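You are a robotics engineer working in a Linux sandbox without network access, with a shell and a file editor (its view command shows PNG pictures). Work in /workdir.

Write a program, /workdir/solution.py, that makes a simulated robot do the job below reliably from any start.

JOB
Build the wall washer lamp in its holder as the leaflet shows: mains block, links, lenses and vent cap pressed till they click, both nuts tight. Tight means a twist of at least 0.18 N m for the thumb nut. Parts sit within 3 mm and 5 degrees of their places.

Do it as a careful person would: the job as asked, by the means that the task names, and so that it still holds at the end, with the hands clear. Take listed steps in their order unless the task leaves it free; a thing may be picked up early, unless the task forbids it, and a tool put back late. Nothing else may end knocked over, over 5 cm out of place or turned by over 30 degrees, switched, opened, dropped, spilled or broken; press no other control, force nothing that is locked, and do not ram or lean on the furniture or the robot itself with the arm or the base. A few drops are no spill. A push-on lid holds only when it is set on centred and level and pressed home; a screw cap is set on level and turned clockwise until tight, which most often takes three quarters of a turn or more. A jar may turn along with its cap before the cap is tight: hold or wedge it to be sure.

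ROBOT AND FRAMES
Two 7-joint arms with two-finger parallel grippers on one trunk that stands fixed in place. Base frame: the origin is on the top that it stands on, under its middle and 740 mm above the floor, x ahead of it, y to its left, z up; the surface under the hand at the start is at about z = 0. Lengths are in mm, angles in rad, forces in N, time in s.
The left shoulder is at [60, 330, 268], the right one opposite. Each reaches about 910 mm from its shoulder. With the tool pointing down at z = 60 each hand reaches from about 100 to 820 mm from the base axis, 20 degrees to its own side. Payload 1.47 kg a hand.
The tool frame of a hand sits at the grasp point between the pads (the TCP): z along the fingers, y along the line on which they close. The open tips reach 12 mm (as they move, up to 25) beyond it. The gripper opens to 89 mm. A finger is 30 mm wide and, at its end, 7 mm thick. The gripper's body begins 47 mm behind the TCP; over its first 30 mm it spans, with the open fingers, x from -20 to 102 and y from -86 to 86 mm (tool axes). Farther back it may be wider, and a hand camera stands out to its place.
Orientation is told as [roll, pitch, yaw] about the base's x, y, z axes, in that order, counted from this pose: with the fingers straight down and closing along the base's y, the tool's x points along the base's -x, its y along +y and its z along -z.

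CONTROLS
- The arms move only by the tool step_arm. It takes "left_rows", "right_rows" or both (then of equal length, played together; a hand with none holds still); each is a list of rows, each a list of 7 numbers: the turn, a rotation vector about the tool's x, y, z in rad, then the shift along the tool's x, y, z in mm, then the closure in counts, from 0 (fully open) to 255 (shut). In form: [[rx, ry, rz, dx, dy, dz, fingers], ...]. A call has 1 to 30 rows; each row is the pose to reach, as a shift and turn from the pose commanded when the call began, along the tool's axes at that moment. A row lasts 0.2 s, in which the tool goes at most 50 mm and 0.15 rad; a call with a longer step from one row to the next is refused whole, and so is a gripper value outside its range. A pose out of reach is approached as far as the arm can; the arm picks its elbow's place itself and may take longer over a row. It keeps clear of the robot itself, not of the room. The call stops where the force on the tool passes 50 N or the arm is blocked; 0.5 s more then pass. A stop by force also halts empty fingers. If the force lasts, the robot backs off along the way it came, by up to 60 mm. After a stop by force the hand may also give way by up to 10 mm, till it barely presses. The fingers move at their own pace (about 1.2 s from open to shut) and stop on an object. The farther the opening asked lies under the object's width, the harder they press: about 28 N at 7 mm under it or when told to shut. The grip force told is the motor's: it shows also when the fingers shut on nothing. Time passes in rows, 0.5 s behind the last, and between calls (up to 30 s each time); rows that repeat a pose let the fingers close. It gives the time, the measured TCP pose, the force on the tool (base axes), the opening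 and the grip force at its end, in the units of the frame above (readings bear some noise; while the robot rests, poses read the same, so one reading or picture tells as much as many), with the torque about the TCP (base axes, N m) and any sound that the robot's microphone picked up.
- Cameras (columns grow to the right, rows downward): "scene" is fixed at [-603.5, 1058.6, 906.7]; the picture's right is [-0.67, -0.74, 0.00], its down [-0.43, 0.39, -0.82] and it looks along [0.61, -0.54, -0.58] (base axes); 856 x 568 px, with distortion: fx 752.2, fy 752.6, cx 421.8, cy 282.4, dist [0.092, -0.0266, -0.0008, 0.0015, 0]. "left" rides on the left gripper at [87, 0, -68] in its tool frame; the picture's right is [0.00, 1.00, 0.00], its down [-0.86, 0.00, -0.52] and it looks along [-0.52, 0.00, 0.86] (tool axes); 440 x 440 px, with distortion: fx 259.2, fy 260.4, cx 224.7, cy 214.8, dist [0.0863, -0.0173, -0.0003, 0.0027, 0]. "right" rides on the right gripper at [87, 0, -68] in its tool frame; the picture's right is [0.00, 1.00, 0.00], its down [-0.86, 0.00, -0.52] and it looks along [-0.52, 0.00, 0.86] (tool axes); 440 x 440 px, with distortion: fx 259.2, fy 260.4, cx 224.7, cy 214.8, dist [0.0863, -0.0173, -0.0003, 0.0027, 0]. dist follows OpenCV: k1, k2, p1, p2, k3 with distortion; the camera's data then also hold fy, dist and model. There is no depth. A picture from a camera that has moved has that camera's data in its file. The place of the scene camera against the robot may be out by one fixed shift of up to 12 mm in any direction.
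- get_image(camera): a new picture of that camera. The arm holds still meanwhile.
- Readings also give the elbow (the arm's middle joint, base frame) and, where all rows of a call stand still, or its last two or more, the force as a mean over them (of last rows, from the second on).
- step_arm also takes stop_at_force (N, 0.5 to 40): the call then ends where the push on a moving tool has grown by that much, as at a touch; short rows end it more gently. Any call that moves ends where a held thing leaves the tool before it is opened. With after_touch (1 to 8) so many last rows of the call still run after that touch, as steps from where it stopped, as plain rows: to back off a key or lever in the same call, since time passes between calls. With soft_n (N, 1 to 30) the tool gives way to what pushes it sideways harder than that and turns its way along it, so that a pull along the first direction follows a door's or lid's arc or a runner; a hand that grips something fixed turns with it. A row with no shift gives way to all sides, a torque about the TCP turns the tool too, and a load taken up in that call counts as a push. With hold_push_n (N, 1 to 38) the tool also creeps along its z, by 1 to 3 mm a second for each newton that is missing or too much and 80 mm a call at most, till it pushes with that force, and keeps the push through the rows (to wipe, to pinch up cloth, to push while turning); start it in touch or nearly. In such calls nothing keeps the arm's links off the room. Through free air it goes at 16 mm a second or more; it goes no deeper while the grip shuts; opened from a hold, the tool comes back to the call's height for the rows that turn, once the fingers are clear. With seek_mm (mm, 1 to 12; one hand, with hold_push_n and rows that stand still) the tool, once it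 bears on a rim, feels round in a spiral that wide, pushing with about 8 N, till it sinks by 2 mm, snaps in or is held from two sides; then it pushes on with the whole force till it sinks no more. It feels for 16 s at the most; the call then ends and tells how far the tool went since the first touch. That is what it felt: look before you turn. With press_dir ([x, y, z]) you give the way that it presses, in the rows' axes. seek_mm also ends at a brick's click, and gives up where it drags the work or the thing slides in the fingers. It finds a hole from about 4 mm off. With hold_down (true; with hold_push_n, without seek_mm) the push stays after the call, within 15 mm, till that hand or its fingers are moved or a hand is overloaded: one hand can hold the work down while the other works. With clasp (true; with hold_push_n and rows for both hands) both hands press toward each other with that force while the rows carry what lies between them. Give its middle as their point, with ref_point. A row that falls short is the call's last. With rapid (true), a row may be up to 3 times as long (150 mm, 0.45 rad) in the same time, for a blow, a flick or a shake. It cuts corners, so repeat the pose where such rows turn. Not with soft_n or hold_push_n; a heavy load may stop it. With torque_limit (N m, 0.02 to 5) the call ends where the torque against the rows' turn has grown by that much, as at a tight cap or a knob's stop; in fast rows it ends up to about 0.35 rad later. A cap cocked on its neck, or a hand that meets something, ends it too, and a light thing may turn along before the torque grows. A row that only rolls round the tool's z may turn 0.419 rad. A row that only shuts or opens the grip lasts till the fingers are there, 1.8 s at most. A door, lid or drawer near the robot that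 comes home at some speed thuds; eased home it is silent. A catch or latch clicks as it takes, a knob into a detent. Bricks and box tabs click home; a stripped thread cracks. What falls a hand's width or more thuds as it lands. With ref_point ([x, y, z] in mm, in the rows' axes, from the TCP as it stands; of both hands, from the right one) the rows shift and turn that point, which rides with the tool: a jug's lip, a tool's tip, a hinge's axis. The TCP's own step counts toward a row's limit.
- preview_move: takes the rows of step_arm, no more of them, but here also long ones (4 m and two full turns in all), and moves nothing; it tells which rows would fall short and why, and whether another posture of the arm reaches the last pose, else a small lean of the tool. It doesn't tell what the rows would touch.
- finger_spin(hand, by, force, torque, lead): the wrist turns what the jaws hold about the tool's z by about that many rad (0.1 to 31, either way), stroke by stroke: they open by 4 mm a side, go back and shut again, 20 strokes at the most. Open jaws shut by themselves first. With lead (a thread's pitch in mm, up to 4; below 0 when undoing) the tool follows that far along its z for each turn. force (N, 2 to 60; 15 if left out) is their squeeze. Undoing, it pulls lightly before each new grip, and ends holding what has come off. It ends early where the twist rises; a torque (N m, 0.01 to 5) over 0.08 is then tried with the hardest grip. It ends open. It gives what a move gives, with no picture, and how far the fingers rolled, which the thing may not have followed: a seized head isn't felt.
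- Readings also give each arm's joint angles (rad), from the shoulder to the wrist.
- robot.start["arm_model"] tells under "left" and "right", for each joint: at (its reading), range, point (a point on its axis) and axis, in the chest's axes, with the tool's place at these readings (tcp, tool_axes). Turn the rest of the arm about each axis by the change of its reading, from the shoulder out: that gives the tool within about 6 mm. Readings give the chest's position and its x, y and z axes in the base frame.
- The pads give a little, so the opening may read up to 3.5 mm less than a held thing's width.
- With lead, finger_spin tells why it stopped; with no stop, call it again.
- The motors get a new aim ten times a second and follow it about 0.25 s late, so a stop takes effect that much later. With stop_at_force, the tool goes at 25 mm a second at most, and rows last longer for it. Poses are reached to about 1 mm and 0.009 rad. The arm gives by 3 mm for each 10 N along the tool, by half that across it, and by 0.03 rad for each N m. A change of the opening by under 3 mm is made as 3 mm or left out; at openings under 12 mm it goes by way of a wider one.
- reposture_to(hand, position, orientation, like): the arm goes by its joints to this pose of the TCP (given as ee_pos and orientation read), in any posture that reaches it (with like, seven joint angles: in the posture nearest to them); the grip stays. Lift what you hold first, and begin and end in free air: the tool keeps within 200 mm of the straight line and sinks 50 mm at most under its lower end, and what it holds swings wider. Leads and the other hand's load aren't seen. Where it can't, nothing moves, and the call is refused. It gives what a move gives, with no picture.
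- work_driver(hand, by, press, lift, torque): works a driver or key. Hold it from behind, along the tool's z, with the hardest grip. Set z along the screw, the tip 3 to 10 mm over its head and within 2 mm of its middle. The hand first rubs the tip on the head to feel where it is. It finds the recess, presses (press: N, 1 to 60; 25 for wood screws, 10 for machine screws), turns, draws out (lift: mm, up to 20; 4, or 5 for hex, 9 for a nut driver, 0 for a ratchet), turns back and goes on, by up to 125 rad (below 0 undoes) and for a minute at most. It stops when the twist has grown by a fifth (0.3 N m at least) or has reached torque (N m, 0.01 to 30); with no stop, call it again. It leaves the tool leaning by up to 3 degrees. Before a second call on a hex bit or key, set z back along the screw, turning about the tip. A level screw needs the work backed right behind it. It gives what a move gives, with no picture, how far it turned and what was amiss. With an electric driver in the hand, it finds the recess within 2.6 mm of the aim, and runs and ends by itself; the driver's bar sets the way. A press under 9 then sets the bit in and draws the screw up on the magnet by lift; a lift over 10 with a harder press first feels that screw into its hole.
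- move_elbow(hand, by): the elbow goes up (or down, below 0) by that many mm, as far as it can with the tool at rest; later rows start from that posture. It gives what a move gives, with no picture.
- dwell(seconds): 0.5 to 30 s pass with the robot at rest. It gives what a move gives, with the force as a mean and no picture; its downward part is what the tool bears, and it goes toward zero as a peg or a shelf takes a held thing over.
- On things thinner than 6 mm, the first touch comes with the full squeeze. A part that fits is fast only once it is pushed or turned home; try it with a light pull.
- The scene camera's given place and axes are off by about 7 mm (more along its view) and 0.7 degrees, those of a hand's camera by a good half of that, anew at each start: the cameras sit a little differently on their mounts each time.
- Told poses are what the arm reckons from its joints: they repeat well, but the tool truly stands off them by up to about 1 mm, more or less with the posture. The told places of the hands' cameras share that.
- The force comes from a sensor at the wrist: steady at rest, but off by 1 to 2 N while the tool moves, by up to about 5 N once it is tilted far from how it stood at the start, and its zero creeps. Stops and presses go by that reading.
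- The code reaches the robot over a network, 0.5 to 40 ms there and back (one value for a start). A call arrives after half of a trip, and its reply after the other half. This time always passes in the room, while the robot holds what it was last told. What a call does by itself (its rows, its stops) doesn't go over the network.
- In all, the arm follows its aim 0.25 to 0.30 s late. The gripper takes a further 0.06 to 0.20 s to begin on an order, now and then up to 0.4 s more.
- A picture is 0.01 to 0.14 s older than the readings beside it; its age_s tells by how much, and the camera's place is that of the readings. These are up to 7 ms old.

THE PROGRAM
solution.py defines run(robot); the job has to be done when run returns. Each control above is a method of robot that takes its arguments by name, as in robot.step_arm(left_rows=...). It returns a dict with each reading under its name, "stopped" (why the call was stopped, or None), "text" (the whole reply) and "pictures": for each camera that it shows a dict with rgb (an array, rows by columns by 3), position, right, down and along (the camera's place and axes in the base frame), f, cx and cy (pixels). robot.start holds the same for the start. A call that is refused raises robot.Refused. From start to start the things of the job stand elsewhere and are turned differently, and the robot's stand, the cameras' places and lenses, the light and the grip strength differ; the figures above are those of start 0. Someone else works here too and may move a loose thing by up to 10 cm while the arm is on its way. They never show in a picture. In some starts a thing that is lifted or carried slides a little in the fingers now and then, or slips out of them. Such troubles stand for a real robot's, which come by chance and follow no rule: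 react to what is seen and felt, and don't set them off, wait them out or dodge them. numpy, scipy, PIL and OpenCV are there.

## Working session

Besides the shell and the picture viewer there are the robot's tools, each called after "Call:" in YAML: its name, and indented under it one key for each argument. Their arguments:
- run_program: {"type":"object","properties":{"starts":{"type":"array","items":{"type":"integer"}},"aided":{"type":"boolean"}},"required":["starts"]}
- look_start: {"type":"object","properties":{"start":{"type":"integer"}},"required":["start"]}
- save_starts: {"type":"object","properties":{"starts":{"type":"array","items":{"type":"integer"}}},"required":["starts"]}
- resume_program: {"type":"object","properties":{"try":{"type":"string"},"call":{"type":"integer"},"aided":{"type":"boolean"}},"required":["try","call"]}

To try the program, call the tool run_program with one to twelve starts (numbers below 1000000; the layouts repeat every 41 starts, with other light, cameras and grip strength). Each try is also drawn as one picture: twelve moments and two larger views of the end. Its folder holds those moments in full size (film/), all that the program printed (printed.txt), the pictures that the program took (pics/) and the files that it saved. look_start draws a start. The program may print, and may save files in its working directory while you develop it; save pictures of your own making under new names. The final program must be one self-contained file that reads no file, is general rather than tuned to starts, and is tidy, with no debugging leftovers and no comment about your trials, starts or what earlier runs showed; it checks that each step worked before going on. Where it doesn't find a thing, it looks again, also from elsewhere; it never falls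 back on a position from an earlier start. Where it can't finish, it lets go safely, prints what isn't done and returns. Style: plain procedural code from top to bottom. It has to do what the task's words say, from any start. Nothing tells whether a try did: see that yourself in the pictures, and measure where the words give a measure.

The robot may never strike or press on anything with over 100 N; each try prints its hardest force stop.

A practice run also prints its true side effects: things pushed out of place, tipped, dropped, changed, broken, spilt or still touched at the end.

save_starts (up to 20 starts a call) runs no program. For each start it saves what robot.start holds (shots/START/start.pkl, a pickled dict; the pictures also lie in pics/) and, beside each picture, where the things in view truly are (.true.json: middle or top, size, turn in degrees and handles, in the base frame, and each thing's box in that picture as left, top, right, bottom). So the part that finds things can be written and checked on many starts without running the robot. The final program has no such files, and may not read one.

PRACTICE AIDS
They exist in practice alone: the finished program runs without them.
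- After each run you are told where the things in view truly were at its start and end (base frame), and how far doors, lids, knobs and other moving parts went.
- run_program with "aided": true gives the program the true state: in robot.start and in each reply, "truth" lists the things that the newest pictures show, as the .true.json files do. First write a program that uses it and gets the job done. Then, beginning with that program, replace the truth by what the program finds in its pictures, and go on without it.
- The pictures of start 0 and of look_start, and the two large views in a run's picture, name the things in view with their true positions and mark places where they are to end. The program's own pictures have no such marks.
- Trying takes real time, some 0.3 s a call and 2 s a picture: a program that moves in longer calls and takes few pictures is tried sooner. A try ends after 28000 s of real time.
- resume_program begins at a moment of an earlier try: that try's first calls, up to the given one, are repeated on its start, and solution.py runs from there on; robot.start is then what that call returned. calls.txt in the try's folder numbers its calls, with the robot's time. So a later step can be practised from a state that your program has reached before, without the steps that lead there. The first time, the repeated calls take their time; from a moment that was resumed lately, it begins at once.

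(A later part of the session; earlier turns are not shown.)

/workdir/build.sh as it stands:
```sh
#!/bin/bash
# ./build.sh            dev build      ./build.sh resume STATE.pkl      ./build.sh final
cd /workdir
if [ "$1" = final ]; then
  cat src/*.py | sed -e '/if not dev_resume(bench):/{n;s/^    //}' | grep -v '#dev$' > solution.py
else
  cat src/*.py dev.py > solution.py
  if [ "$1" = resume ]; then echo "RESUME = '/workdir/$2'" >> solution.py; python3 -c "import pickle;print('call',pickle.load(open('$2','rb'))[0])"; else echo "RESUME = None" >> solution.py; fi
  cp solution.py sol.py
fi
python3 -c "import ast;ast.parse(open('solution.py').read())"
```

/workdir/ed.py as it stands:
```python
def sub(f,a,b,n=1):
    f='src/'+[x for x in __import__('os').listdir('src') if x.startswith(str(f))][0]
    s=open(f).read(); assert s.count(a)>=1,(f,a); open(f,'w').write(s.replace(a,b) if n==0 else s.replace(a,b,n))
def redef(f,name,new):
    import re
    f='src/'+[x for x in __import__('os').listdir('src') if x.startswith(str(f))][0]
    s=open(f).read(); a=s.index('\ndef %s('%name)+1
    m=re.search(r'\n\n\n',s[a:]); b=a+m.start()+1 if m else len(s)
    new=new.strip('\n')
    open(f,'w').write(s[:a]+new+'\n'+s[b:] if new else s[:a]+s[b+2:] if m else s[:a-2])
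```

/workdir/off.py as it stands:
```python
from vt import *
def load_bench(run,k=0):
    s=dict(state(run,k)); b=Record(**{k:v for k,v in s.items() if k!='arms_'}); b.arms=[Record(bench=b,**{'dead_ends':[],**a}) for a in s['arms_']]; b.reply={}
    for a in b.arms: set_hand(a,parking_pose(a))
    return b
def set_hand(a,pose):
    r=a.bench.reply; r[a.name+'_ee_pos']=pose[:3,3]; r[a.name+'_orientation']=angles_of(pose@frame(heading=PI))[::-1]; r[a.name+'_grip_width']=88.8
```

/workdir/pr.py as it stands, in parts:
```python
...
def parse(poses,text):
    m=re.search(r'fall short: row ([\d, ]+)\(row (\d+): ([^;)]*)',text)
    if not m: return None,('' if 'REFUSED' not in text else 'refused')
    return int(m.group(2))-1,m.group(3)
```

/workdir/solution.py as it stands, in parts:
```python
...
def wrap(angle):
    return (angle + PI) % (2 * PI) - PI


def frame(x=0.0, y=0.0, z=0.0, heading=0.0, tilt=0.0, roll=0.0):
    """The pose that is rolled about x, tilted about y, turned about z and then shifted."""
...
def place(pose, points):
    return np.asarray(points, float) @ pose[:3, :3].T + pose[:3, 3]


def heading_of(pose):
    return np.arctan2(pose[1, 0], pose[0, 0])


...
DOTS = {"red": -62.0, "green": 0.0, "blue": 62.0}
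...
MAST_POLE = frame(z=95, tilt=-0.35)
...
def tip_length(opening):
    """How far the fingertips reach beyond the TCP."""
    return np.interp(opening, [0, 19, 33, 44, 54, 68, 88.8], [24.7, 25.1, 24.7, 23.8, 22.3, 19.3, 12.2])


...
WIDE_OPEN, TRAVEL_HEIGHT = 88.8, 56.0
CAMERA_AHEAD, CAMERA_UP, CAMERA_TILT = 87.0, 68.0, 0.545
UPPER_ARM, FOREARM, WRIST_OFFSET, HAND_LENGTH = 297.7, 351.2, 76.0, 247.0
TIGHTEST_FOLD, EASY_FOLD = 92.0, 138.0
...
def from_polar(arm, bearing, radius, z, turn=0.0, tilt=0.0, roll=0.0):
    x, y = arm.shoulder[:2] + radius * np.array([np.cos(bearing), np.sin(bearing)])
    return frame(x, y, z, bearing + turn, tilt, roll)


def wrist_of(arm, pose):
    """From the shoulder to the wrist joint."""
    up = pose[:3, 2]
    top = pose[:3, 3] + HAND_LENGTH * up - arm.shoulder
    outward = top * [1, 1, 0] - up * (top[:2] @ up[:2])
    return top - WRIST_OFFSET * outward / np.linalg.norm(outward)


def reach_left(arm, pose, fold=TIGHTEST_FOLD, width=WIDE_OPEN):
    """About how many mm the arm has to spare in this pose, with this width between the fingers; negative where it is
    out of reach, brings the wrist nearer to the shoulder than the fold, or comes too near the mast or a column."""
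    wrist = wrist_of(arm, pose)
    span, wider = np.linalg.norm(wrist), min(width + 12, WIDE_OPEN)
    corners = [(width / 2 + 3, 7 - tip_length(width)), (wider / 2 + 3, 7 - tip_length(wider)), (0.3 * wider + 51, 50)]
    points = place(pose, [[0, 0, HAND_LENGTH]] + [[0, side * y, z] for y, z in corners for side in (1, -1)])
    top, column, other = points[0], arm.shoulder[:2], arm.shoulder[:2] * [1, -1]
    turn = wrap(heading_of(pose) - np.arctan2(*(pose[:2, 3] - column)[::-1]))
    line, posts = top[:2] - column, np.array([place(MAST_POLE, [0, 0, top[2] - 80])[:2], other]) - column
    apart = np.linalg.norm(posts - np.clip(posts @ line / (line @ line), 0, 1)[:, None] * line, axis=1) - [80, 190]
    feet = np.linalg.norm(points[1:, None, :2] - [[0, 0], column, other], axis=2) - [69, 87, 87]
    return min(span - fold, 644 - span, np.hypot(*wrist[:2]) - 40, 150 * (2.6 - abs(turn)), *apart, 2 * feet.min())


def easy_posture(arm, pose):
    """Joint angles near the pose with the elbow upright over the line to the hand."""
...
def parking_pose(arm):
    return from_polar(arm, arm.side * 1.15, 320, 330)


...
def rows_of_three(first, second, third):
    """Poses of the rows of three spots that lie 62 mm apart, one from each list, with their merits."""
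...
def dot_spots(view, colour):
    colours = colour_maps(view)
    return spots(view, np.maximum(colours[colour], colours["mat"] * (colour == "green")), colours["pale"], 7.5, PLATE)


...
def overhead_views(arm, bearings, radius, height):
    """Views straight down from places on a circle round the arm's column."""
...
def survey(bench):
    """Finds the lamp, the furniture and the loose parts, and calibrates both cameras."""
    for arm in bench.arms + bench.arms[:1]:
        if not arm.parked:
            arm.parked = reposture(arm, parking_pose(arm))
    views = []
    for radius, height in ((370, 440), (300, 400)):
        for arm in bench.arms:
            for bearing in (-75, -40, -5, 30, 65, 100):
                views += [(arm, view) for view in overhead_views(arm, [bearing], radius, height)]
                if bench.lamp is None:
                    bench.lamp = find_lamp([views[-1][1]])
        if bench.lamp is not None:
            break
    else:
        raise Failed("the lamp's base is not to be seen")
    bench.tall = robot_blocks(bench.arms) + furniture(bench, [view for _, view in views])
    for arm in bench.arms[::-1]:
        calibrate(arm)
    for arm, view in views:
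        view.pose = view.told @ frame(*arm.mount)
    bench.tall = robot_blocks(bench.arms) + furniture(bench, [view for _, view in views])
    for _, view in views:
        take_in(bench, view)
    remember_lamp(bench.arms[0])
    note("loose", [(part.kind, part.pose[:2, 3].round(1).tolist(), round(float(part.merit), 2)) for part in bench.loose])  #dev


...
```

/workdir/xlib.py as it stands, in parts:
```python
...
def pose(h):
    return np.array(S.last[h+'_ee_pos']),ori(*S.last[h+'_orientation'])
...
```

Call:
run_program:
  starts: [4,32,34,35,10,17,19,31]
  aided: true

```text
start 4: the program ran to its end; ended at 7 s after 2 calls; force stops 0; side effects: none; picture: runs/029_start4/film.png
truly, at the start (base frame, mm): led driver middle [131.0, 147.0, 11.0], turned 19.0 degrees; led module middle [287.0, 527.0, 7.0], turned -106.0 degrees; reflector middle [77.0, -201.0, 10.0], turned 16.0 degrees; led module middle [357.0, 562.0, 7.0], turned 97.0 degrees; reflector middle [181.0, -66.0, 10.0], turned 26.0 degrees; led module middle [408.0, 362.0, 7.0], turned -170.0 degrees; reflector middle [293.0, -171.0, 10.0], turned 66.0 degrees; lamp cover middle [428.0, 133.0, 26.0], turned -77.0 degrees; mains block middle [549.0, 386.0, 9.0], turned 3.0 degrees; bridge link middle [192.0, 334.0, 7.0], turned -146.0 degrees; collimator lens middle [113.0, -29.0, 8.0], turned -104.0 degrees; bridge link middle [113.0, 264.0, 7.0], turned 128.0 degrees; collimator lens middle [617.0, -159.0, 8.0], turned -74.0 degrees; bridge link middle [375.0, 454.0, 7.0], turned 90.0 degrees; collimator lens middle [270.0, -257.0, 8.0], turned -83.0 degrees; thumb nut middle [119.0, 79.0, 9.0], turned 133.0 degrees
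truly, at the end (base frame, mm): led driver middle [131.0, 147.0, 11.0], turned 19.0 degrees; led module middle [287.0, 527.0, 7.0], turned -106.0 degrees; reflector middle [77.0, -201.0, 10.0], turned 16.0 degrees; led module middle [357.0, 562.0, 7.0], turned 97.0 degrees; reflector middle [181.0, -66.0, 10.0], turned 26.0 degrees; led module middle [408.0, 362.0, 7.0], turned -170.0 degrees; reflector middle [293.0, -171.0, 10.0], turned 66.0 degrees; lamp cover middle [428.0, 133.0, 26.0], turned -77.0 degrees; mains block middle [549.0, 386.0, 9.0], turned 3.0 degrees; bridge link middle [192.0, 334.0, 7.0], turned -146.0 degrees; collimator lens middle [113.0, -29.0, 8.0], turned -104.0 degrees; bridge link middle [113.0, 264.0, 7.0], turned 128.0 degrees; collimator lens middle [617.0, -159.0, 8.0], turned -74.0 degrees; bridge link middle [375.0, 454.0, 7.0], turned 90.0 degrees; collimator lens middle [270.0, -257.0, 8.0], turned -83.0 degrees; thumb nut middle [119.0, 79.0, 9.0], turned 133.0 degrees
Traceback (most recent call last):
  File "solution.py", line 1987, in run
    try: _run(spy)
         ~~~~^^^^^
  File "solution.py", line 1914, in run
    survey(bench)
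    ~~~~~~^^^^^^^
  File "solution.py", line 1176, in survey
    bench.lamp = find_lamp([views[-1][1]])
                            ~~~~~^^^^
IndexError: list index out of range

start 32: the program ran to its end; ended at 7 s after 2 calls; force stops 0; side effects: none; picture: runs/029_start32/film.png
truly, at the start (base frame, mm): led driver middle [121.0, 113.0, 11.0], turned 131.0 degrees; led module middle [218.0, 560.0, 7.0], turned 74.0 degrees; reflector middle [226.0, -208.0, 10.0], turned -2.0 degrees; led module middle [155.0, 262.0, 7.0], turned -32.0 degrees; reflector middle [378.0, -405.0, 10.0], turned -151.0 degrees; led module middle [333.0, 459.0, 7.0], turned 138.0 degrees; reflector middle [245.0, -131.0, 10.0], turned -17.0 degrees; lamp cover middle [423.0, 87.0, 26.0], turned -91.0 degrees; bridge link middle [270.0, 576.0, 7.0], turned 90.0 degrees; collimator lens middle [281.0, -342.0, 8.0], turned 46.0 degrees; bridge link middle [456.0, 467.0, 7.0], turned 53.0 degrees; collimator lens middle [93.0, 21.0, 8.0], turned 73.0 degrees; bridge link middle [489.0, 530.0, 7.0], turned -176.0 degrees; collimator lens middle [136.0, -251.0, 8.0], turned 149.0 degrees; thumb nut middle [341.0, -220.0, 9.0], turned 32.0 degrees; thumb nut middle [455.0, -224.0, 9.0], turned 49.0 degrees
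truly, at the end (base frame, mm): led driver middle [121.0, 113.0, 11.0], turned 131.0 degrees; led module middle [218.0, 560.0, 7.0], turned 74.0 degrees; reflector middle [226.0, -208.0, 10.0], turned -2.0 degrees; led module middle [155.0, 262.0, 7.0], turned -32.0 degrees; reflector middle [378.0, -405.0, 10.0], turned -151.0 degrees; led module middle [333.0, 459.0, 7.0], turned 138.0 degrees; reflector middle [245.0, -131.0, 10.0], turned -17.0 degrees; lamp cover middle [423.0, 87.0, 26.0], turned -91.0 degrees; mains block middle [151.0, 521.0, 9.0], turned 32.0 degrees; collimator lens middle [281.0, -342.0, 8.0], turned 46.0 degrees; bridge link middle [456.0, 467.0, 7.0], turned 53.0 degrees; collimator lens middle [93.0, 21.0, 8.0], turned 73.0 degrees; bridge link middle [489.0, 530.0, 7.0], turned -176.0 degrees; collimator lens middle [136.0, -251.0, 8.0], turned 149.0 degrees; thumb nut middle [341.0, -220.0, 9.0], turned 32.0 degrees; thumb nut middle [455.0, -224.0, 9.0], turned 49.0 degrees
Traceback (most recent call last):
  File "solution.py", line 1987, in run
    try: _run(spy)
         ~~~~^^^^^
  File "solution.py", line 1914, in run
    survey(bench)
    ~~~~~~^^^^^^^
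  File "solution.py", line 1176, in survey
    bench.lamp = find_lamp([views[-1][1]])
                            ~~~~~^^^^
IndexError: list index out of range

start 34: the program ran to its end; ended at 7 s after 2 calls; force stops 0; side effects: none; picture: runs/029_start34/film.png
truly, at the start (base frame, mm): led driver middle [204.0, 451.0, 11.0], turned -16.0 degrees; led module middle [368.0, 323.0, 7.0], turned -31.0 degrees; reflector middle [108.0, -206.0, 10.0], turned 22.0 degrees; reflector middle [184.0, -200.0, 10.0], turned 56.0 degrees; led module middle [103.0, 41.0, 7.0], turned -172.0 degrees; reflector middle [268.0, -263.0, 10.0], turned -73.0 degrees; lamp cover middle [376.0, 63.0, 26.0], turned 78.0 degrees; mains block middle [507.0, 388.0, 9.0], turned -78.0 degrees; bridge link middle [295.0, 571.0, 7.0], turned 30.0 degrees; collimator lens middle [148.0, -284.0, 8.0], turned 178.0 degrees; bridge link middle [183.0, 369.0, 7.0], turned 156.0 degrees; collimator lens middle [123.0, -36.0, 8.0], turned -63.0 degrees; bridge link middle [472.0, 280.0, 7.0], turned -152.0 degrees; collimator lens middle [457.0, -376.0, 8.0], turned 100.0 degrees; thumb nut middle [307.0, -186.0, 9.0], turned -166.0 degrees; thumb nut middle [388.0, -454.0, 9.0], turned 179.0 degrees
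truly, at the end (base frame, mm): led driver middle [204.0, 451.0, 11.0], turned -16.0 degrees; led module middle [368.0, 323.0, 7.0], turned -31.0 degrees; reflector middle [108.0, -206.0, 10.0], turned 22.0 degrees; led module middle [166.0, 277.0, 7.0], turned -139.0 degrees; reflector middle [184.0, -200.0, 10.0], turned 56.0 degrees; led module middle [103.0, 41.0, 7.0], turned -172.0 degrees; reflector middle [268.0, -263.0, 10.0], turned -73.0 degrees; lamp cover middle [376.0, 63.0, 26.0], turned 78.0 degrees; mains block middle [507.0, 388.0, 9.0], turned -78.0 degrees; bridge link middle [295.0, 571.0, 7.0], turned 30.0 degrees; collimator lens middle [148.0, -284.0, 8.0], turned 178.0 degrees; bridge link middle [183.0, 369.0, 7.0], turned 156.0 degrees; collimator lens middle [123.0, -36.0, 8.0], turned -63.0 degrees; bridge link middle [472.0, 280.0, 7.0], turned -152.0 degrees; collimator lens middle [457.0, -376.0, 8.0], turned 100.0 degrees; thumb nut middle [388.0, -454.0, 9.0], turned 179.0 degrees
Traceback (most recent call last):
  File "solution.py", line 1987, in run
    try: _run(spy)
         ~~~~^^^^^
  File "solution.py", line 1914, in run
    survey(bench)
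    ~~~~~~^^^^^^^
  File "solution.py", line 1176, in survey
    bench.lamp = find_lamp([views[-1][1]])
                            ~~~~~^^^^
IndexError: list index out of range

start 35: the program ran to its end; ended at 7 s after 2 calls; force stops 0; side effects: none; picture: runs/029_start35/film.png
truly, at the start (base frame, mm): led driver middle [402.0, 430.0, 11.0], turned 127.0 degrees; led module middle [262.0, 308.0, 7.0], turned -146.0 degrees; reflector middle [420.0, -227.0, 10.0], turned 19.0 degrees; led module middle [424.0, 542.0, 7.0], turned 3.0 degrees; reflector middle [113.0, 56.0, 10.0], turned -92.0 degrees; led module middle [180.0, 368.0, 7.0], turned 28.0 degrees; reflector middle [375.0, -127.0, 10.0], turned -1.0 degrees; lamp cover middle [385.0, 76.0, 26.0], turned 85.0 degrees; mains block middle [420.0, 347.0, 9.0], turned -125.0 degrees; bridge link middle [107.0, 226.0, 7.0], turned -111.0 degrees; collimator lens middle [119.0, -133.0, 8.0], turned 160.0 degrees; bridge link middle [272.0, 482.0, 7.0], turned 99.0 degrees; collimator lens middle [14.0, -157.0, 8.0], turned 126.0 degrees; collimator lens middle [382.0, -351.0, 8.0], turned -14.0 degrees; thumb nut middle [193.0, -364.0, 9.0], turned -172.0 degrees; thumb nut middle [95.0, 4.0, 9.0], turned 72.0 degrees
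truly, at the end (base frame, mm): led driver middle [402.0, 430.0, 11.0], turned 127.0 degrees; led module middle [262.0, 308.0, 7.0], turned -146.0 degrees; reflector middle [420.0, -227.0, 10.0], turned 19.0 degrees; led module middle [424.0, 542.0, 7.0], turned 3.0 degrees; reflector middle [113.0, 56.0, 10.0], turned -92.0 degrees; led module middle [180.0, 368.0, 7.0], turned 28.0 degrees; reflector middle [375.0, -127.0, 10.0], turned -1.0 degrees; lamp cover middle [385.0, 76.0, 26.0], turned 85.0 degrees; mains block middle [420.0, 347.0, 9.0], turned -125.0 degrees; bridge link middle [107.0, 226.0, 7.0], turned -111.0 degrees; collimator lens middle [119.0, -133.0, 8.0], turned 160.0 degrees; bridge link middle [272.0, 482.0, 7.0], turned 99.0 degrees; collimator lens middle [14.0, -157.0, 8.0], turned 126.0 degrees; collimator lens middle [382.0, -351.0, 8.0], turned -14.0 degrees; thumb nut middle [193.0, -364.0, 9.0], turned -172.0 degrees; thumb nut middle [95.0, 4.0, 9.0], turned 72.0 degrees
Traceback (most recent call last):
  File "solution.py", line 1987, in run
    try: _run(spy)
         ~~~~^^^^^
  File "solution.py", line 1914, in run
    survey(bench)
    ~~~~~~^^^^^^^
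  File "solution.py", line 1176, in survey
    bench.lamp = find_lamp([views[-1][1]])
                            ~~~~~^^^^
IndexError: list index out of range

start 10: the program ran to its end; ended at 7 s after 2 calls; force stops 0; side effects: none; picture: runs/029_start10/film.png
truly, at the start (base frame, mm): led driver middle [154.0, 731.0, 11.0], turned -31.0 degrees; led module middle [322.0, 696.0, 7.0], turned -52.0 degrees; reflector middle [467.0, -81.0, 10.0], turned -155.0 degrees; led module middle [201.0, 523.0, 7.0], turned -100.0 degrees; reflector middle [259.0, -31.0, 10.0], turned 68.0 degrees; led module middle [369.0, 574.0, 7.0], turned 136.0 degrees; reflector middle [118.0, 207.0, 10.0], turned 89.0 degrees; lamp cover middle [384.0, 232.0, 26.0], turned 85.0 degrees; mains block middle [445.0, 500.0, 9.0], turned -145.0 degrees; collimator lens middle [75.0, -223.0, 8.0], turned -135.0 degrees; bridge link middle [307.0, 357.0, 7.0], turned 2.0 degrees; collimator lens middle [71.0, -95.0, 8.0], turned 132.0 degrees; bridge link middle [322.0, 470.0, 7.0], turned 136.0 degrees; collimator lens middle [2.0, 101.0, 8.0], turned 48.0 degrees; thumb nut middle [340.0, -24.0, 9.0], turned 105.0 degrees; thumb nut middle [203.0, -121.0, 9.0], turned -39.0 degrees
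truly, at the end (base frame, mm): led module middle [322.0, 696.0, 7.0], turned -52.0 degrees; reflector middle [467.0, -81.0, 10.0], turned -155.0 degrees; reflector middle [259.0, -31.0, 10.0], turned 68.0 degrees; led module middle [369.0, 574.0, 7.0], turned 136.0 degrees; reflector middle [118.0, 207.0, 10.0], turned 89.0 degrees; lamp cover middle [384.0, 232.0, 26.0], turned 85.0 degrees; mains block middle [445.0, 500.0, 9.0], turned -145.0 degrees; collimator lens middle [75.0, -223.0, 8.0], turned -135.0 degrees; bridge link middle [307.0, 357.0, 7.0], turned 2.0 degrees; collimator lens middle [71.0, -95.0, 8.0], turned 132.0 degrees; bridge link middle [322.0, 470.0, 7.0], turned 136.0 degrees; collimator lens middle [2.0, 101.0, 8.0], turned 48.0 degrees; thumb nut middle [340.0, -24.0, 9.0], turned 105.0 degrees; thumb nut middle [203.0, -121.0, 9.0], turned -39.0 degrees; vent cap middle [339.0, -208.0, 8.0], turned 170.0 degrees
Traceback (most recent call last):
  File "solution.py", line 1987, in run
    try: _run(spy)
         ~~~~^^^^^
  File "solution.py", line 1914, in run
    survey(bench)
    ~~~~~~^^^^^^^
  File "solution.py", line 1176, in survey
    bench.lamp = find_lamp([views[-1][1]])
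                            ~~~~~^^^^
IndexError: list index out of range

start 17: the program ran to its end; ended at 7 s after 2 calls; force stops 0; side effects: none; picture: runs/029_start17/film.png
truly, at the start (base frame, mm): led module middle [398.0, 621.0, 7.0], turned -73.0 degrees; reflector middle [177.0, 104.0, 10.0], turned 94.0 degrees; led module middle [185.0, 367.0, 7.0], turned -46.0 degrees; reflector middle [174.0, 244.0, 10.0], turned -48.0 degrees; led module middle [30.0, 571.0, 7.0], turned -26.0 degrees; reflector middle [516.0, 64.0, 10.0], turned 117.0 degrees; lamp cover middle [433.0, 282.0, 26.0], turned -90.0 degrees; mains block middle [419.0, 760.0, 9.0], turned 179.0 degrees; bridge link middle [289.0, 708.0, 7.0], turned -70.0 degrees; collimator lens middle [485.0, -67.0, 8.0], turned 94.0 degrees; bridge link middle [462.0, 634.0, 7.0], turned 125.0 degrees; collimator lens middle [413.0, -16.0, 8.0], turned -68.0 degrees; bridge link middle [349.0, 537.0, 7.0], turned 67.0 degrees; collimator lens middle [63.0, 225.0, 8.0], turned -17.0 degrees; thumb nut middle [510.0, -11.0, 9.0], turned -93.0 degrees; thumb nut middle [69.0, 153.0, 9.0], turned 180.0 degrees
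truly, at the end (base frame, mm): led driver middle [204.0, 827.0, 11.0], turned 175.0 degrees; led module middle [398.0, 621.0, 7.0], turned -73.0 degrees; reflector middle [177.0, 104.0, 10.0], turned 94.0 degrees; led module middle [185.0, 367.0, 7.0], turned -46.0 degrees; reflector middle [174.0, 244.0, 10.0], turned -48.0 degrees; led module middle [30.0, 571.0, 7.0], turned -26.0 degrees; reflector middle [516.0, 64.0, 10.0], turned 117.0 degrees; lamp cover middle [433.0, 282.0, 26.0], turned -90.0 degrees; mains block middle [419.0, 760.0, 9.0], turned 179.0 degrees; bridge link middle [289.0, 708.0, 7.0], turned -70.0 degrees; collimator lens middle [485.0, -67.0, 8.0], turned 94.0 degrees; bridge link middle [462.0, 634.0, 7.0], turned 125.0 degrees; collimator lens middle [413.0, -16.0, 8.0], turned -68.0 degrees; bridge link middle [349.0, 537.0, 7.0], turned 67.0 degrees; collimator lens middle [63.0, 225.0, 8.0], turned -17.0 degrees; thumb nut middle [510.0, -11.0, 9.0], turned -93.0 degrees
Traceback (most recent call last):
  File "solution.py", line 1987, in run
    try: _run(spy)
         ~~~~^^^^^
  File "solution.py", line 1914, in run
    survey(bench)
    ~~~~~~^^^^^^^
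  File "solution.py", line 1176, in survey
    bench.lamp = find_lamp([views[-1][1]])
                            ~~~~~^^^^
IndexError: list index out of range

start 19: the program ran to its end; ended at 6 s after 2 calls; force stops 0; side effects: none; picture: runs/029_start19/film.png
truly, at the start (base frame, mm): led driver middle [43.0, 508.0, 11.0], turned 2.0 degrees; led module middle [264.0, 711.0, 7.0], turned 72.0 degrees; reflector middle [355.0, -136.0, 10.0], turned 89.0 degrees; led module middle [161.0, 623.0, 7.0], turned -145.0 degrees; reflector middle [189.0, 28.0, 10.0], turned -59.0 degrees; led module middle [366.0, 607.0, 7.0], turned -142.0 degrees; reflector middle [420.0, 79.0, 10.0], turned 20.0 degrees; lamp cover middle [449.0, 312.0, 26.0], turned -83.0 degrees; mains block middle [507.0, 646.0, 9.0], turned 92.0 degrees; bridge link middle [364.0, 483.0, 7.0], turned 135.0 degrees; collimator lens middle [251.0, -46.0, 8.0], turned -53.0 degrees; bridge link middle [164.0, 564.0, 7.0], turned -122.0 degrees; collimator lens middle [417.0, 18.0, 8.0], turned 173.0 degrees; bridge link middle [147.0, 364.0, 7.0], turned -141.0 degrees; collimator lens middle [122.0, -70.0, 8.0], turned 45.0 degrees; thumb nut middle [359.0, -33.0, 9.0], turned 34.0 degrees
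truly, at the end (base frame, mm): led driver middle [43.0, 508.0, 11.0], turned 2.0 degrees; led module middle [264.0, 711.0, 7.0], turned 72.0 degrees; reflector middle [355.0, -136.0, 10.0], turned 89.0 degrees; led module middle [161.0, 623.0, 7.0], turned -145.0 degrees; reflector middle [189.0, 28.0, 10.0], turned -59.0 degrees; led module middle [366.0, 607.0, 7.0], turned -142.0 degrees; reflector middle [420.0, 79.0, 10.0], turned 20.0 degrees; lamp cover middle [449.0, 312.0, 26.0], turned -83.0 degrees; mains block middle [507.0, 646.0, 9.0], turned 92.0 degrees; bridge link middle [364.0, 483.0, 7.0], turned 135.0 degrees; collimator lens middle [251.0, -46.0, 8.0], turned -53.0 degrees; bridge link middle [164.0, 564.0, 7.0], turned -122.0 degrees; collimator lens middle [417.0, 18.0, 8.0], turned 173.0 degrees; bridge link middle [147.0, 364.0, 7.0], turned -141.0 degrees; collimator lens middle [122.0, -70.0, 8.0], turned 45.0 degrees; thumb nut middle [359.0, -33.0, 9.0], turned 34.0 degrees
Traceback (most recent call last):
  File "solution.py", line 1987, in run
    try: _run(spy)
         ~~~~^^^^^
  File "solution.py", line 1914, in run
    survey(bench)
    ~~~~~~^^^^^^^
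  File "solution.py", line 1176, in survey
    bench.lamp = find_lamp([views[-1][1]])
                            ~~~~~^^^^
IndexError: list index out of range

start 31: the program ran to its end; ended at 7 s after 2 calls; force stops 0; side effects: none; picture: runs/029_start31/film.png
truly, at the start (base frame, mm): led driver middle [570.0, 572.0, 11.0], turned 135.0 degrees; led module middle [157.0, 400.0, 7.0], turned -60.0 degrees; led module middle [342.0, 837.0, 7.0], turned 24.0 degrees; led module middle [153.0, 225.0, 7.0], turned -140.0 degrees; reflector middle [355.0, -36.0, 10.0], turned -75.0 degrees; lamp cover middle [421.0, 303.0, 26.0], turned -86.0 degrees; mains block middle [93.0, 525.0, 9.0], turned -160.0 degrees; bridge link middle [458.0, 560.0, 7.0], turned 57.0 degrees; collimator lens middle [447.0, 48.0, 8.0], turned -168.0 degrees; bridge link middle [306.0, 567.0, 7.0], turned 159.0 degrees; collimator lens middle [281.0, 69.0, 8.0], turned 26.0 degrees; bridge link middle [156.0, 508.0, 7.0], turned 5.0 degrees; collimator lens middle [427.0, -89.0, 8.0], turned 172.0 degrees; thumb nut middle [482.0, -52.0, 9.0], turned 81.0 degrees; thumb nut middle [161.0, 163.0, 9.0], turned 8.0 degrees; vent cap middle [364.0, 100.0, 8.0], turned -110.0 degrees
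truly, at the end (base frame, mm): led driver middle [570.0, 572.0, 11.0], turned 135.0 degrees; led module middle [157.0, 400.0, 7.0], turned -60.0 degrees; reflector middle [113.0, 22.0, 10.0], turned -177.0 degrees; led module middle [342.0, 837.0, 7.0], turned 24.0 degrees; reflector middle [71.0, 189.0, 10.0], turned -37.0 degrees; led module middle [153.0, 225.0, 7.0], turned -140.0 degrees; reflector middle [355.0, -36.0, 10.0], turned -75.0 degrees; lamp cover middle [421.0, 303.0, 26.0], turned -86.0 degrees; mains block middle [93.0, 525.0, 9.0], turned -160.0 degrees; bridge link middle [458.0, 560.0, 7.0], turned 57.0 degrees; collimator lens middle [447.0, 48.0, 8.0], turned -168.0 degrees; bridge link middle [306.0, 567.0, 7.0], turned 159.0 degrees; collimator lens middle [281.0, 69.0, 8.0], turned 26.0 degrees; bridge link middle [156.0, 508.0, 7.0], turned 5.0 degrees; collimator lens middle [427.0, -89.0, 8.0], turned 172.0 degrees; thumb nut middle [482.0, -52.0, 9.0], turned 81.0 degrees
Traceback (most recent call last):
  File "solution.py", line 1987, in run
    try: _run(spy)
         ~~~~^^^^^
  File "solution.py", line 1914, in run
    survey(bench)
    ~~~~~~^^^^^^^
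  File "solution.py", line 1176, in survey
    bench.lamp = find_lamp([views[-1][1]])
                            ~~~~~^^^^
IndexError: list index out of range
```

```bash
cd /workdir && cat > e.py <<'EOF'
from ed import *
redef(4,'reach_left','''
def reach_left(arm, pose, fold=TIGHTEST_FOLD, width=WIDE_OPEN):
    """About how many mm the arm has to spare in this pose, with this width between the fingers; negative where it is
    out of reach, brings the wrist nearer to the shoulder than the fold, or comes too near the mast or a column."""
    wrist = wrist_of(arm, pose)
    span, wider = np.linalg.norm(wrist), min(width + 12, WIDE_OPEN)
    corners = [(width / 2 + 3, 7 - tip_length(width)), (wider / 2 + 3, 7 - tip_length(wider)), (0.3 * wider + 51, 50)]
    points = place(pose, [[0, 0, HAND_LENGTH]] + [[0, side * y, z] for y, z in corners for side in (1, -1)])
    mast = np.outer(np.maximum(points[:, 2] - 80, 0), MAST_POLE[:2, 2])
    column, other = arm.shoulder[:2], arm.shoulder[:2] * [1, -1]
    turn = wrap(heading_of(pose) - np.arctan2(*(pose[:2, 3] - column)[::-1]))
    line, posts = points[0, :2] - column, np.array([mast[0], other]) - column
    apart = np.linalg.norm(posts - np.clip(posts @ line / (line @ line), 0, 1)[:, None] * line, axis=1) - [80, 190]
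    near = min(np.hypot(*(points[:, :2] - post).T).min() - radius for post, radius in ((mast, 69), (column, 87), (other, 87)))
    return min(span - fold, 644 - span, np.hypot(*wrist[:2]) - 40, 150 * (2.6 - abs(turn)), *apart, 2 * near)
''')
sub(4,"np.hypot(*(points[:, :2] - post).T).min()","np.hypot(*(points[:, :2] - post)[1:].T).min()")
sub(6,'''            for bearing in (-75, -40, -5, 30, 65, 100):
                views += [(arm, view) for view in overhead_views(arm, [bearing], radius, height)]
                if bench.lamp is None:
                    bench.lamp = find_lamp([views[-1][1]])
''','''            for view in overhead_views(arm, (-75, -40, -5, 30, 65, 100), radius, height):
                views.append((arm, view))
                if bench.lamp is None:
                    bench.lamp = find_lamp(view)
''')
redef(5,'find_lamp','''
def find_lamp(view):
    rows = rows_of_three(*(dot_spots(view, colour) for colour in DOTS))
    return max(rows, key=lambda row: row[0])[1] if rows else None
''')
EOF
python3 e.py; ./build.sh; python3 - <<'EOF'
from off import *
b=load_bench('runs/027_start34',3)
for arm in b.arms:
  for r,h in ((370,440),(300,400)):
    print([round(reach_left(arm,from_polar(arm,arm.side*np.radians(x),r,h,tilt=-CAMERA_TILT)@frame(-87,0,-68))) for x in (-75,-40,-5,30,65,100)])
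print(reach_left(b.arms[0],parking_pose(b.arms[0])))
EOF
cat > lint.py <<'EOF'
# names used but never defined, and top-level names never used
import ast,sys,builtins,re
src=open(sys.argv[1]).read(); T=ast.parse(src)
top=set()
for n in T.body:
    if isinstance(n,(ast.FunctionDef,ast.ClassDef)): top.add(n.name)
    elif isinstance(n,(ast.Import,ast.ImportFrom)): top|={(a.asname or a.name).split('.')[0] for a in n.names}
    else: top|={x.id for x in ast.walk(n) if isinstance(x,ast.Name) and isinstance(x.ctx,ast.Store)} if isinstance(n,ast.Assign) else set()
used={x.id for x in ast.walk(T) if isinstance(x,ast.Name) and isinstance(x.ctx,ast.Load)}
for f in [n for n in T.body if isinstance(n,ast.FunctionDef)]:
    stored={x.id for x in ast.walk(f) if isinstance(x,ast.Name) and isinstance(x.ctx,ast.Store)}
    args={x.arg for x in ast.walk(f) if isinstance(x,ast.arg)}
    loc=stored|args|{x.name for x in ast.walk(f) if isinstance(x,(ast.FunctionDef,ast.ExceptHandler))}
    load={x.id for x in ast.walk(f) if isinstance(x,ast.Name) and isinstance(x.ctx,ast.Load)}
    for n in load-loc-top-set(dir(builtins)): print('undefined',f.name,n)
    for n in (stored|{a.arg for a in f.args.args})-load-{'_'}: print('unused local',f.name,n)
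    for n in (stored|args)&top: print('shadows',f.name,n)
print('unused',sorted(top-used-{'run'})); print('long lines',[i+1 for i,l in enumerate(src.splitlines()) if len(l)>132])
EOF
cp solution.py /tmp/dev_sol.py; ./build.sh final; python3 lint.py solution.py; ./build.sh; echo "DEV.always_slide = True" >> solution.py
```

```text
[98, 98, 98, 98, 98, 98]
[28, 28, 28, 28, 28, 28]
[98, 98, 98, 98, 98, 98]
[28, 28, 28, 28, 28, 28]
203.99999999999994
shadows frame y
shadows frame x
shadows shifted y
shadows shifted x
shadows disc y
shadows disc x
shadows oblong y
shadows oblong x
shadows shape colour
shadows module_shape colour
shadows project y
shadows project x
shadows clear_of_gripper y
shadows clear_of_gripper x
shadows level_grid y
shadows level_grid step
shadows level_grid x
shadows fit_edges reaches
shadows fit_edges step
shadows colour_matches step
shadows colour_matches colour
shadows shows_top y
shadows lamp_blocks x
shadows lamp_surface x
shadows box_surface y
shadows box_surface x
shadows polar y
shadows polar x
shadows from_polar y
shadows from_polar x
shadows reach_left y
shadows free_ways rise
shadows go rise
shadows rise step
shadows spots step
shadows dot_spots colour
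shadows find_lamp colour
shadows find_cover x
shadows slant y
shadows slant x
shadows suspects colour
shadows furniture y
shadows furniture colour
shadows furniture x
shadows measure y
shadows measure x
shadows dot_sightings colour
shadows dot_sightings x
shadows calibrate x
shadows flank_headings y
shadows flank_headings x
shadows free_places spots
shadows free_places y
shadows free_places x
shadows turned_like step
unused local turn_over cost
shadows search spots
shadows step gauge
shadows step x
shadows find_seat step
shadows build_in step
shadows parts_for step
shadows do_step step
shadows run step
unused []
long lines [921]
```

Call:
run_program:
  starts: [4,32,34,35,10,17,19,31]
  aided: true

```text
start 4: the program ran to its end; ended at 1651 s after 1054 calls; force stops 0; side effects: none; picture: runs/030_start4/film.png
truly, at the start (base frame, mm): led driver middle [131.0, 147.0, 11.0], turned 19.0 degrees; led module middle [287.0, 527.0, 7.0], turned -106.0 degrees; reflector middle [77.0, -201.0, 10.0], turned 16.0 degrees; led module middle [357.0, 562.0, 7.0], turned 97.0 degrees; reflector middle [181.0, -66.0, 10.0], turned 26.0 degrees; led module middle [408.0, 362.0, 7.0], turned -170.0 degrees; reflector middle [293.0, -171.0, 10.0], turned 66.0 degrees; lamp cover middle [428.0, 133.0, 26.0], turned -77.0 degrees; mains block middle [549.0, 386.0, 9.0], turned 3.0 degrees; bridge link middle [192.0, 334.0, 7.0], turned -146.0 degrees; collimator lens middle [113.0, -29.0, 8.0], turned -104.0 degrees; bridge link middle [113.0, 264.0, 7.0], turned 128.0 degrees; collimator lens middle [617.0, -159.0, 8.0], turned -74.0 degrees; bridge link middle [375.0, 454.0, 7.0], turned 90.0 degrees; collimator lens middle [270.0, -257.0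, 8.0], turned -83.0 degrees; thumb nut middle [119.0, 79.0, 9.0], turned 133.0 degrees
truly, at the end (base frame, mm): led driver middle [285.0, 181.0, 35.0], turned -90.0 degrees; led module middle [285.0, 119.0, 31.0], turned 90.0 degrees; reflector middle [286.0, -5.0, 43.0], turned 39.0 degrees; led module middle [285.0, 57.0, 31.0], turned -90.0 degrees; reflector middle [285.0, 58.0, 43.0], turned 4.0 degrees; led module middle [285.0, -5.0, 31.0], turned 90.0 degrees; reflector middle [286.0, 119.0, 43.0], turned 44.0 degrees; lamp cover middle [285.0, 104.0, 49.0], turned -90.0 degrees; mains block middle [285.0, 224.0, 33.0], turned -90.0 degrees; bridge link middle [284.0, 26.0, 40.0], turned 90.0 degrees; collimator lens middle [286.0, -5.0, 57.0], turned -14.0 degrees; bridge link middle [285.0, 88.0, 40.0], turned 89.0 degrees; collimator lens middle [285.0, 58.0, 57.0], turned 60.0 degrees; bridge link middle [285.0, 150.0, 40.0], turned -90.0 degrees; collimator lens middle [286.0, 119.0, 57.0], turned -105.0 degrees; thumb nut middle [284.0, -48.0, 75.0], turned 134.0 degrees
The lamp is built.

start 32: the program ran to its end; ended at 431 s after 1159 calls; force stops 0; side effects: wj led green is still touched; picture: runs/030_start32/film.png
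truly, at the start (base frame, mm): led driver middle [121.0, 113.0, 11.0], turned 131.0 degrees; led module middle [218.0, 560.0, 7.0], turned 74.0 degrees; reflector middle [226.0, -208.0, 10.0], turned -2.0 degrees; led module middle [155.0, 262.0, 7.0], turned -32.0 degrees; reflector middle [378.0, -405.0, 10.0], turned -151.0 degrees; led module middle [333.0, 459.0, 7.0], turned 138.0 degrees; reflector middle [245.0, -131.0, 10.0], turned -17.0 degrees; lamp cover middle [423.0, 87.0, 26.0], turned -91.0 degrees; bridge link middle [270.0, 576.0, 7.0], turned 90.0 degrees; collimator lens middle [281.0, -342.0, 8.0], turned 46.0 degrees; bridge link middle [456.0, 467.0, 7.0], turned 53.0 degrees; collimator lens middle [93.0, 21.0, 8.0], turned 73.0 degrees; bridge link middle [489.0, 530.0, 7.0], turned -176.0 degrees; collimator lens middle [136.0, -251.0, 8.0], turned 149.0 degrees; thumb nut middle [341.0, -220.0, 9.0], turned 32.0 degrees; thumb nut middle [455.0, -224.0, 9.0], turned 49.0 degrees
truly, at the end (base frame, mm): led driver middle [285.0, 180.0, 35.0], turned -90.0 degrees; led module middle [286.0, 119.0, 31.0], turned -91.0 degrees; reflector middle [226.0, -208.0, 10.0], turned -2.0 degrees; led module middle [155.0, 262.0, 19.0], turned -32.0 degrees; reflector middle [378.0, -405.0, 10.0], turned -151.0 degrees; led module middle [333.0, 459.0, 7.0], turned 138.0 degrees; reflector middle [245.0, -131.0, 10.0], turned -17.0 degrees; lamp cover middle [423.0, 87.0, 26.0], turned -91.0 degrees; mains block middle [286.0, 224.0, 33.0], turned -91.0 degrees; bridge link middle [456.0, 467.0, 7.0], turned 53.0 degrees; collimator lens middle [93.0, 21.0, 8.0], turned 73.0 degrees; bridge link middle [489.0, 530.0, 7.0], turned -176.0 degrees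; collimator lens middle [136.0, -251.0, 8.0], turned 149.0 degrees; thumb nut middle [341.0, -220.0, 9.0], turned 32.0 degrees; thumb nut middle [455.0, -224.0, 9.0], turned 49.0 degrees; vent cap middle [436.0, -163.0, 8.0], turned -83.0 degrees
Stopped: the right hand has no place to put the green module down. Not built in: green module, blue module, link, link, link, reflector, reflector, reflector, lens, lens, lens, cover, nut, nut, vent cap.
The right hand could not withdraw: the right hand has no place to put the green module down.

start 34: the program ran to its end; ended at 1877 s after 1211 calls; force stops 0; side effects: none; picture: runs/030_start34/film.png
truly, at the start (base frame, mm): led driver middle [204.0, 451.0, 11.0], turned -16.0 degrees; led module middle [368.0, 323.0, 7.0], turned -31.0 degrees; reflector middle [108.0, -206.0, 10.0], turned 22.0 degrees; reflector middle [184.0, -200.0, 10.0], turned 56.0 degrees; led module middle [103.0, 41.0, 7.0], turned -172.0 degrees; reflector middle [268.0, -263.0, 10.0], turned -73.0 degrees; lamp cover middle [376.0, 63.0, 26.0], turned 78.0 degrees; mains block middle [507.0, 388.0, 9.0], turned -78.0 degrees; bridge link middle [295.0, 571.0, 7.0], turned 30.0 degrees; collimator lens middle [148.0, -284.0, 8.0], turned 178.0 degrees; bridge link middle [183.0, 369.0, 7.0], turned 156.0 degrees; collimator lens middle [123.0, -36.0, 8.0], turned -63.0 degrees; bridge link middle [472.0, 280.0, 7.0], turned -152.0 degrees; collimator lens middle [457.0, -376.0, 8.0], turned 100.0 degrees; thumb nut middle [307.0, -186.0, 9.0], turned -166.0 degrees; thumb nut middle [388.0, -454.0, 9.0], turned 179.0 degrees
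truly, at the end (base frame, mm): lamp cover middle [235.0, 55.0, 49.0], turned -90.0 degrees; collimator lens middle [235.0, -54.0, 57.0], turned 176.0 degrees; collimator lens middle [234.0, 69.0, 57.0], turned 26.0 degrees; collimator lens middle [234.0, 7.0, 57.0], turned -171.0 degrees; thumb nut middle [235.0, 199.0, 75.0], turned 147.0 degrees
[ WARN:0@374.273] global loadsave.cpp:1063 imwrite_ Unsupported depth image for selected encoder is fallbacked to CV_8U.
The lamp is built.

start 35: the program ran to its end; ended at 730 s after 527 calls; force stops 0; side effects: none; picture: runs/030_start35/film.png
truly, at the start (base frame, mm): led driver middle [402.0, 430.0, 11.0], turned 127.0 degrees; led module middle [262.0, 308.0, 7.0], turned -146.0 degrees; reflector middle [420.0, -227.0, 10.0], turned 19.0 degrees; led module middle [424.0, 542.0, 7.0], turned 3.0 degrees; reflector middle [113.0, 56.0, 10.0], turned -92.0 degrees; led module middle [180.0, 368.0, 7.0], turned 28.0 degrees; reflector middle [375.0, -127.0, 10.0], turned -1.0 degrees; lamp cover middle [385.0, 76.0, 26.0], turned 85.0 degrees; mains block middle [420.0, 347.0, 9.0], turned -125.0 degrees; bridge link middle [107.0, 226.0, 7.0], turned -111.0 degrees; collimator lens middle [119.0, -133.0, 8.0], turned 160.0 degrees; bridge link middle [272.0, 482.0, 7.0], turned 99.0 degrees; collimator lens middle [14.0, -157.0, 8.0], turned 126.0 degrees; collimator lens middle [382.0, -351.0, 8.0], turned -14.0 degrees; thumb nut middle [193.0, -364.0, 9.0], turned -172.0 degrees; thumb nut middle [95.0, 4.0, 9.0], turned 72.0 degrees
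truly, at the end (base frame, mm): led driver middle [235.0, 130.0, 35.0], turned -90.0 degrees; led module middle [234.0, 69.0, 31.0], turned -90.0 degrees; reflector middle [420.0, -227.0, 10.0], turned 19.0 degrees; led module middle [234.0, 7.0, 31.0], turned -90.0 degrees; reflector middle [113.0, 56.0, 10.0], turned -92.0 degrees; led module middle [234.0, -55.0, 31.0], turned -91.0 degrees; reflector middle [375.0, -127.0, 10.0], turned -1.0 degrees; lamp cover middle [385.0, 76.0, 26.0], turned 85.0 degrees; mains block middle [235.0, 174.0, 33.0], turned 90.0 degrees; bridge link middle [235.0, 38.0, 40.0], turned 91.0 degrees; collimator lens middle [119.0, -133.0, 8.0], turned 160.0 degrees; bridge link middle [235.0, 100.0, 40.0], turned -91.0 degrees; collimator lens middle [14.0, -157.0, 8.0], turned 126.0 degrees; bridge link middle [66.0, 410.0, 7.0], turned -130.0 degrees; collimator lens middle [382.0, -351.0, 8.0], turned -14.0 degrees; thumb nut middle [193.0, -364.0, 9.0], turned -172.0 degrees
Stopped: the link is out of reach. Not built in: link, reflector, reflector, reflector, lens, lens, lens, cover, nut, nut, vent cap.

start 10: the program ran to its end; ended at 1129 s after 1768 calls; force stops 0; side effects: wj optic1 is still touched; picture: runs/030_start10/film.png
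truly, at the start (base frame, mm): led driver middle [154.0, 731.0, 11.0], turned -31.0 degrees; led module middle [322.0, 696.0, 7.0], turned -52.0 degrees; reflector middle [467.0, -81.0, 10.0], turned -155.0 degrees; led module middle [201.0, 523.0, 7.0], turned -100.0 degrees; reflector middle [259.0, -31.0, 10.0], turned 68.0 degrees; led module middle [369.0, 574.0, 7.0], turned 136.0 degrees; reflector middle [118.0, 207.0, 10.0], turned 89.0 degrees; lamp cover middle [384.0, 232.0, 26.0], turned 85.0 degrees; mains block middle [445.0, 500.0, 9.0], turned -145.0 degrees; collimator lens middle [75.0, -223.0, 8.0], turned -135.0 degrees; bridge link middle [307.0, 357.0, 7.0], turned 2.0 degrees; collimator lens middle [71.0, -95.0, 8.0], turned 132.0 degrees; bridge link middle [322.0, 470.0, 7.0], turned 136.0 degrees; collimator lens middle [2.0, 101.0, 8.0], turned 48.0 degrees; thumb nut middle [340.0, -24.0, 9.0], turned 105.0 degrees; thumb nut middle [203.0, -121.0, 9.0], turned -39.0 degrees
truly, at the end (base frame, mm): led module middle [236.0, 268.0, 31.0], turned 90.0 degrees; reflector middle [237.0, 206.0, 43.0], turned 163.0 degrees; led module middle [236.0, 206.0, 31.0], turned 90.0 degrees; reflector middle [237.0, 268.0, 43.0], turned 45.0 degrees; lamp cover middle [384.0, 232.0, 26.0], turned 85.0 degrees; collimator lens middle [75.0, -223.0, 20.0], turned -135.0 degrees; bridge link middle [235.0, 238.0, 40.0], turned -90.0 degrees; collimator lens middle [237.0, 268.0, 57.0], turned 132.0 degrees; collimator lens middle [237.0, 206.0, 57.0], turned -152.0 degrees; thumb nut middle [340.0, -24.0, 9.0], turned 105.0 degrees; thumb nut middle [203.0, -121.0, 9.0], turned -39.0 degrees; vent cap middle [339.0, -208.0, 8.0], turned 170.0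 degrees
Stopped: the left hand has no place to put the lens down. Not built in: lens, cover, nut, nut, vent cap.
The left hand could not withdraw: the left hand has no place to put the lens down.

start 17: the program ran to its end; ended at 1740 s after 1061 calls; force stops 0; side effects: none; picture: runs/030_start17/film.png
truly, at the start (base frame, mm): led module middle [398.0, 621.0, 7.0], turned -73.0 degrees; reflector middle [177.0, 104.0, 10.0], turned 94.0 degrees; led module middle [185.0, 367.0, 7.0], turned -46.0 degrees; reflector middle [174.0, 244.0, 10.0], turned -48.0 degrees; led module middle [30.0, 571.0, 7.0], turned -26.0 degrees; reflector middle [516.0, 64.0, 10.0], turned 117.0 degrees; lamp cover middle [433.0, 282.0, 26.0], turned -90.0 degrees; mains block middle [419.0, 760.0, 9.0], turned 179.0 degrees; bridge link middle [289.0, 708.0, 7.0], turned -70.0 degrees; collimator lens middle [485.0, -67.0, 8.0], turned 94.0 degrees; bridge link middle [462.0, 634.0, 7.0], turned 125.0 degrees; collimator lens middle [413.0, -16.0, 8.0], turned -68.0 degrees; bridge link middle [349.0, 537.0, 7.0], turned 67.0 degrees; collimator lens middle [63.0, 225.0, 8.0], turned -17.0 degrees; thumb nut middle [510.0, -11.0, 9.0], turned -93.0 degrees; thumb nut middle [69.0, 153.0, 9.0], turned 180.0 degrees
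truly, at the end (base frame, mm): lamp cover middle [285.0, 305.0, 49.0], turned -90.0 degrees; collimator lens middle [284.0, 320.0, 57.0], turned 48.0 degrees; collimator lens middle [285.0, 257.0, 57.0], turned -112.0 degrees; collimator lens middle [284.0, 196.0, 57.0], turned 27.0 degrees; thumb nut middle [285.0, 448.0, 75.0], turned 20.0 degrees; thumb nut middle [284.0, 152.0, 75.0], turned 135.0 degrees; vent cap middle [285.0, 391.0, 74.0], turned -46.0 degrees
[ WARN:0@808.514] global loadsave.cpp:1063 imwrite_ Unsupported depth image for selected encoder is fallbacked to CV_8U.
The lamp is built.

start 19: the program ran to its end; ended at 1559 s after 937 calls; force stops 0; side effects: none; picture: runs/030_start19/film.png
truly, at the start (base frame, mm): led driver middle [43.0, 508.0, 11.0], turned 2.0 degrees; led module middle [264.0, 711.0, 7.0], turned 72.0 degrees; reflector middle [355.0, -136.0, 10.0], turned 89.0 degrees; led module middle [161.0, 623.0, 7.0], turned -145.0 degrees; reflector middle [189.0, 28.0, 10.0], turned -59.0 degrees; led module middle [366.0, 607.0, 7.0], turned -142.0 degrees; reflector middle [420.0, 79.0, 10.0], turned 20.0 degrees; lamp cover middle [449.0, 312.0, 26.0], turned -83.0 degrees; mains block middle [507.0, 646.0, 9.0], turned 92.0 degrees; bridge link middle [364.0, 483.0, 7.0], turned 135.0 degrees; collimator lens middle [251.0, -46.0, 8.0], turned -53.0 degrees; bridge link middle [164.0, 564.0, 7.0], turned -122.0 degrees; collimator lens middle [417.0, 18.0, 8.0], turned 173.0 degrees; bridge link middle [147.0, 364.0, 7.0], turned -141.0 degrees; collimator lens middle [122.0, -70.0, 8.0], turned 45.0 degrees; thumb nut middle [359.0, -33.0, 9.0], turned 34.0 degrees
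truly, at the end (base frame, mm): lamp cover middle [285.0, 305.0, 49.0], turned -90.0 degrees; collimator lens middle [286.0, 195.0, 57.0], turned -75.0 degrees; collimator lens middle [286.0, 259.0, 57.0], turned 127.0 degrees; collimator lens middle [286.0, 321.0, 57.0], turned 22.0 degrees; thumb nut middle [286.0, 449.0, 75.0], turned 145.0 degrees; thumb nut middle [284.0, 153.0, 75.0], turned -103.0 degrees; vent cap middle [285.0, 391.0, 74.0], turned 20.0 degrees
The lamp is built.

start 31: the program ran to its end; ended at 1682 s after 1020 calls; force stops 0; side effects: none; picture: runs/030_start31/film.png
truly, at the start (base frame, mm): led driver middle [570.0, 572.0, 11.0], turned 135.0 degrees; led module middle [157.0, 400.0, 7.0], turned -60.0 degrees; led module middle [342.0, 837.0, 7.0], turned 24.0 degrees; led module middle [153.0, 225.0, 7.0], turned -140.0 degrees; reflector middle [355.0, -36.0, 10.0], turned -75.0 degrees; lamp cover middle [421.0, 303.0, 26.0], turned -86.0 degrees; mains block middle [93.0, 525.0, 9.0], turned -160.0 degrees; bridge link middle [458.0, 560.0, 7.0], turned 57.0 degrees; collimator lens middle [447.0, 48.0, 8.0], turned -168.0 degrees; bridge link middle [306.0, 567.0, 7.0], turned 159.0 degrees; collimator lens middle [281.0, 69.0, 8.0], turned 26.0 degrees; bridge link middle [156.0, 508.0, 7.0], turned 5.0 degrees; collimator lens middle [427.0, -89.0, 8.0], turned 172.0 degrees; thumb nut middle [482.0, -52.0, 9.0], turned 81.0 degrees; thumb nut middle [161.0, 163.0, 9.0], turned 8.0 degrees; vent cap middle [364.0, 100.0, 8.0], turned -110.0 degrees
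truly, at the end (base frame, mm): lamp cover middle [285.0, 305.0, 49.0], turned -90.0 degrees; collimator lens middle [285.0, 320.0, 57.0], turned 147.0 degrees; collimator lens middle [286.0, 195.0, 57.0], turned -19.0 degrees; collimator lens middle [286.0, 257.0, 57.0], turned 127.0 degrees; thumb nut middle [284.0, 448.0, 75.0], turned -167.0 degrees; thumb nut middle [285.0, 152.0, 75.0], turned 7.0 degrees; vent cap middle [285.0, 391.0, 74.0], turned 25.0 degrees
The lamp is built.
```

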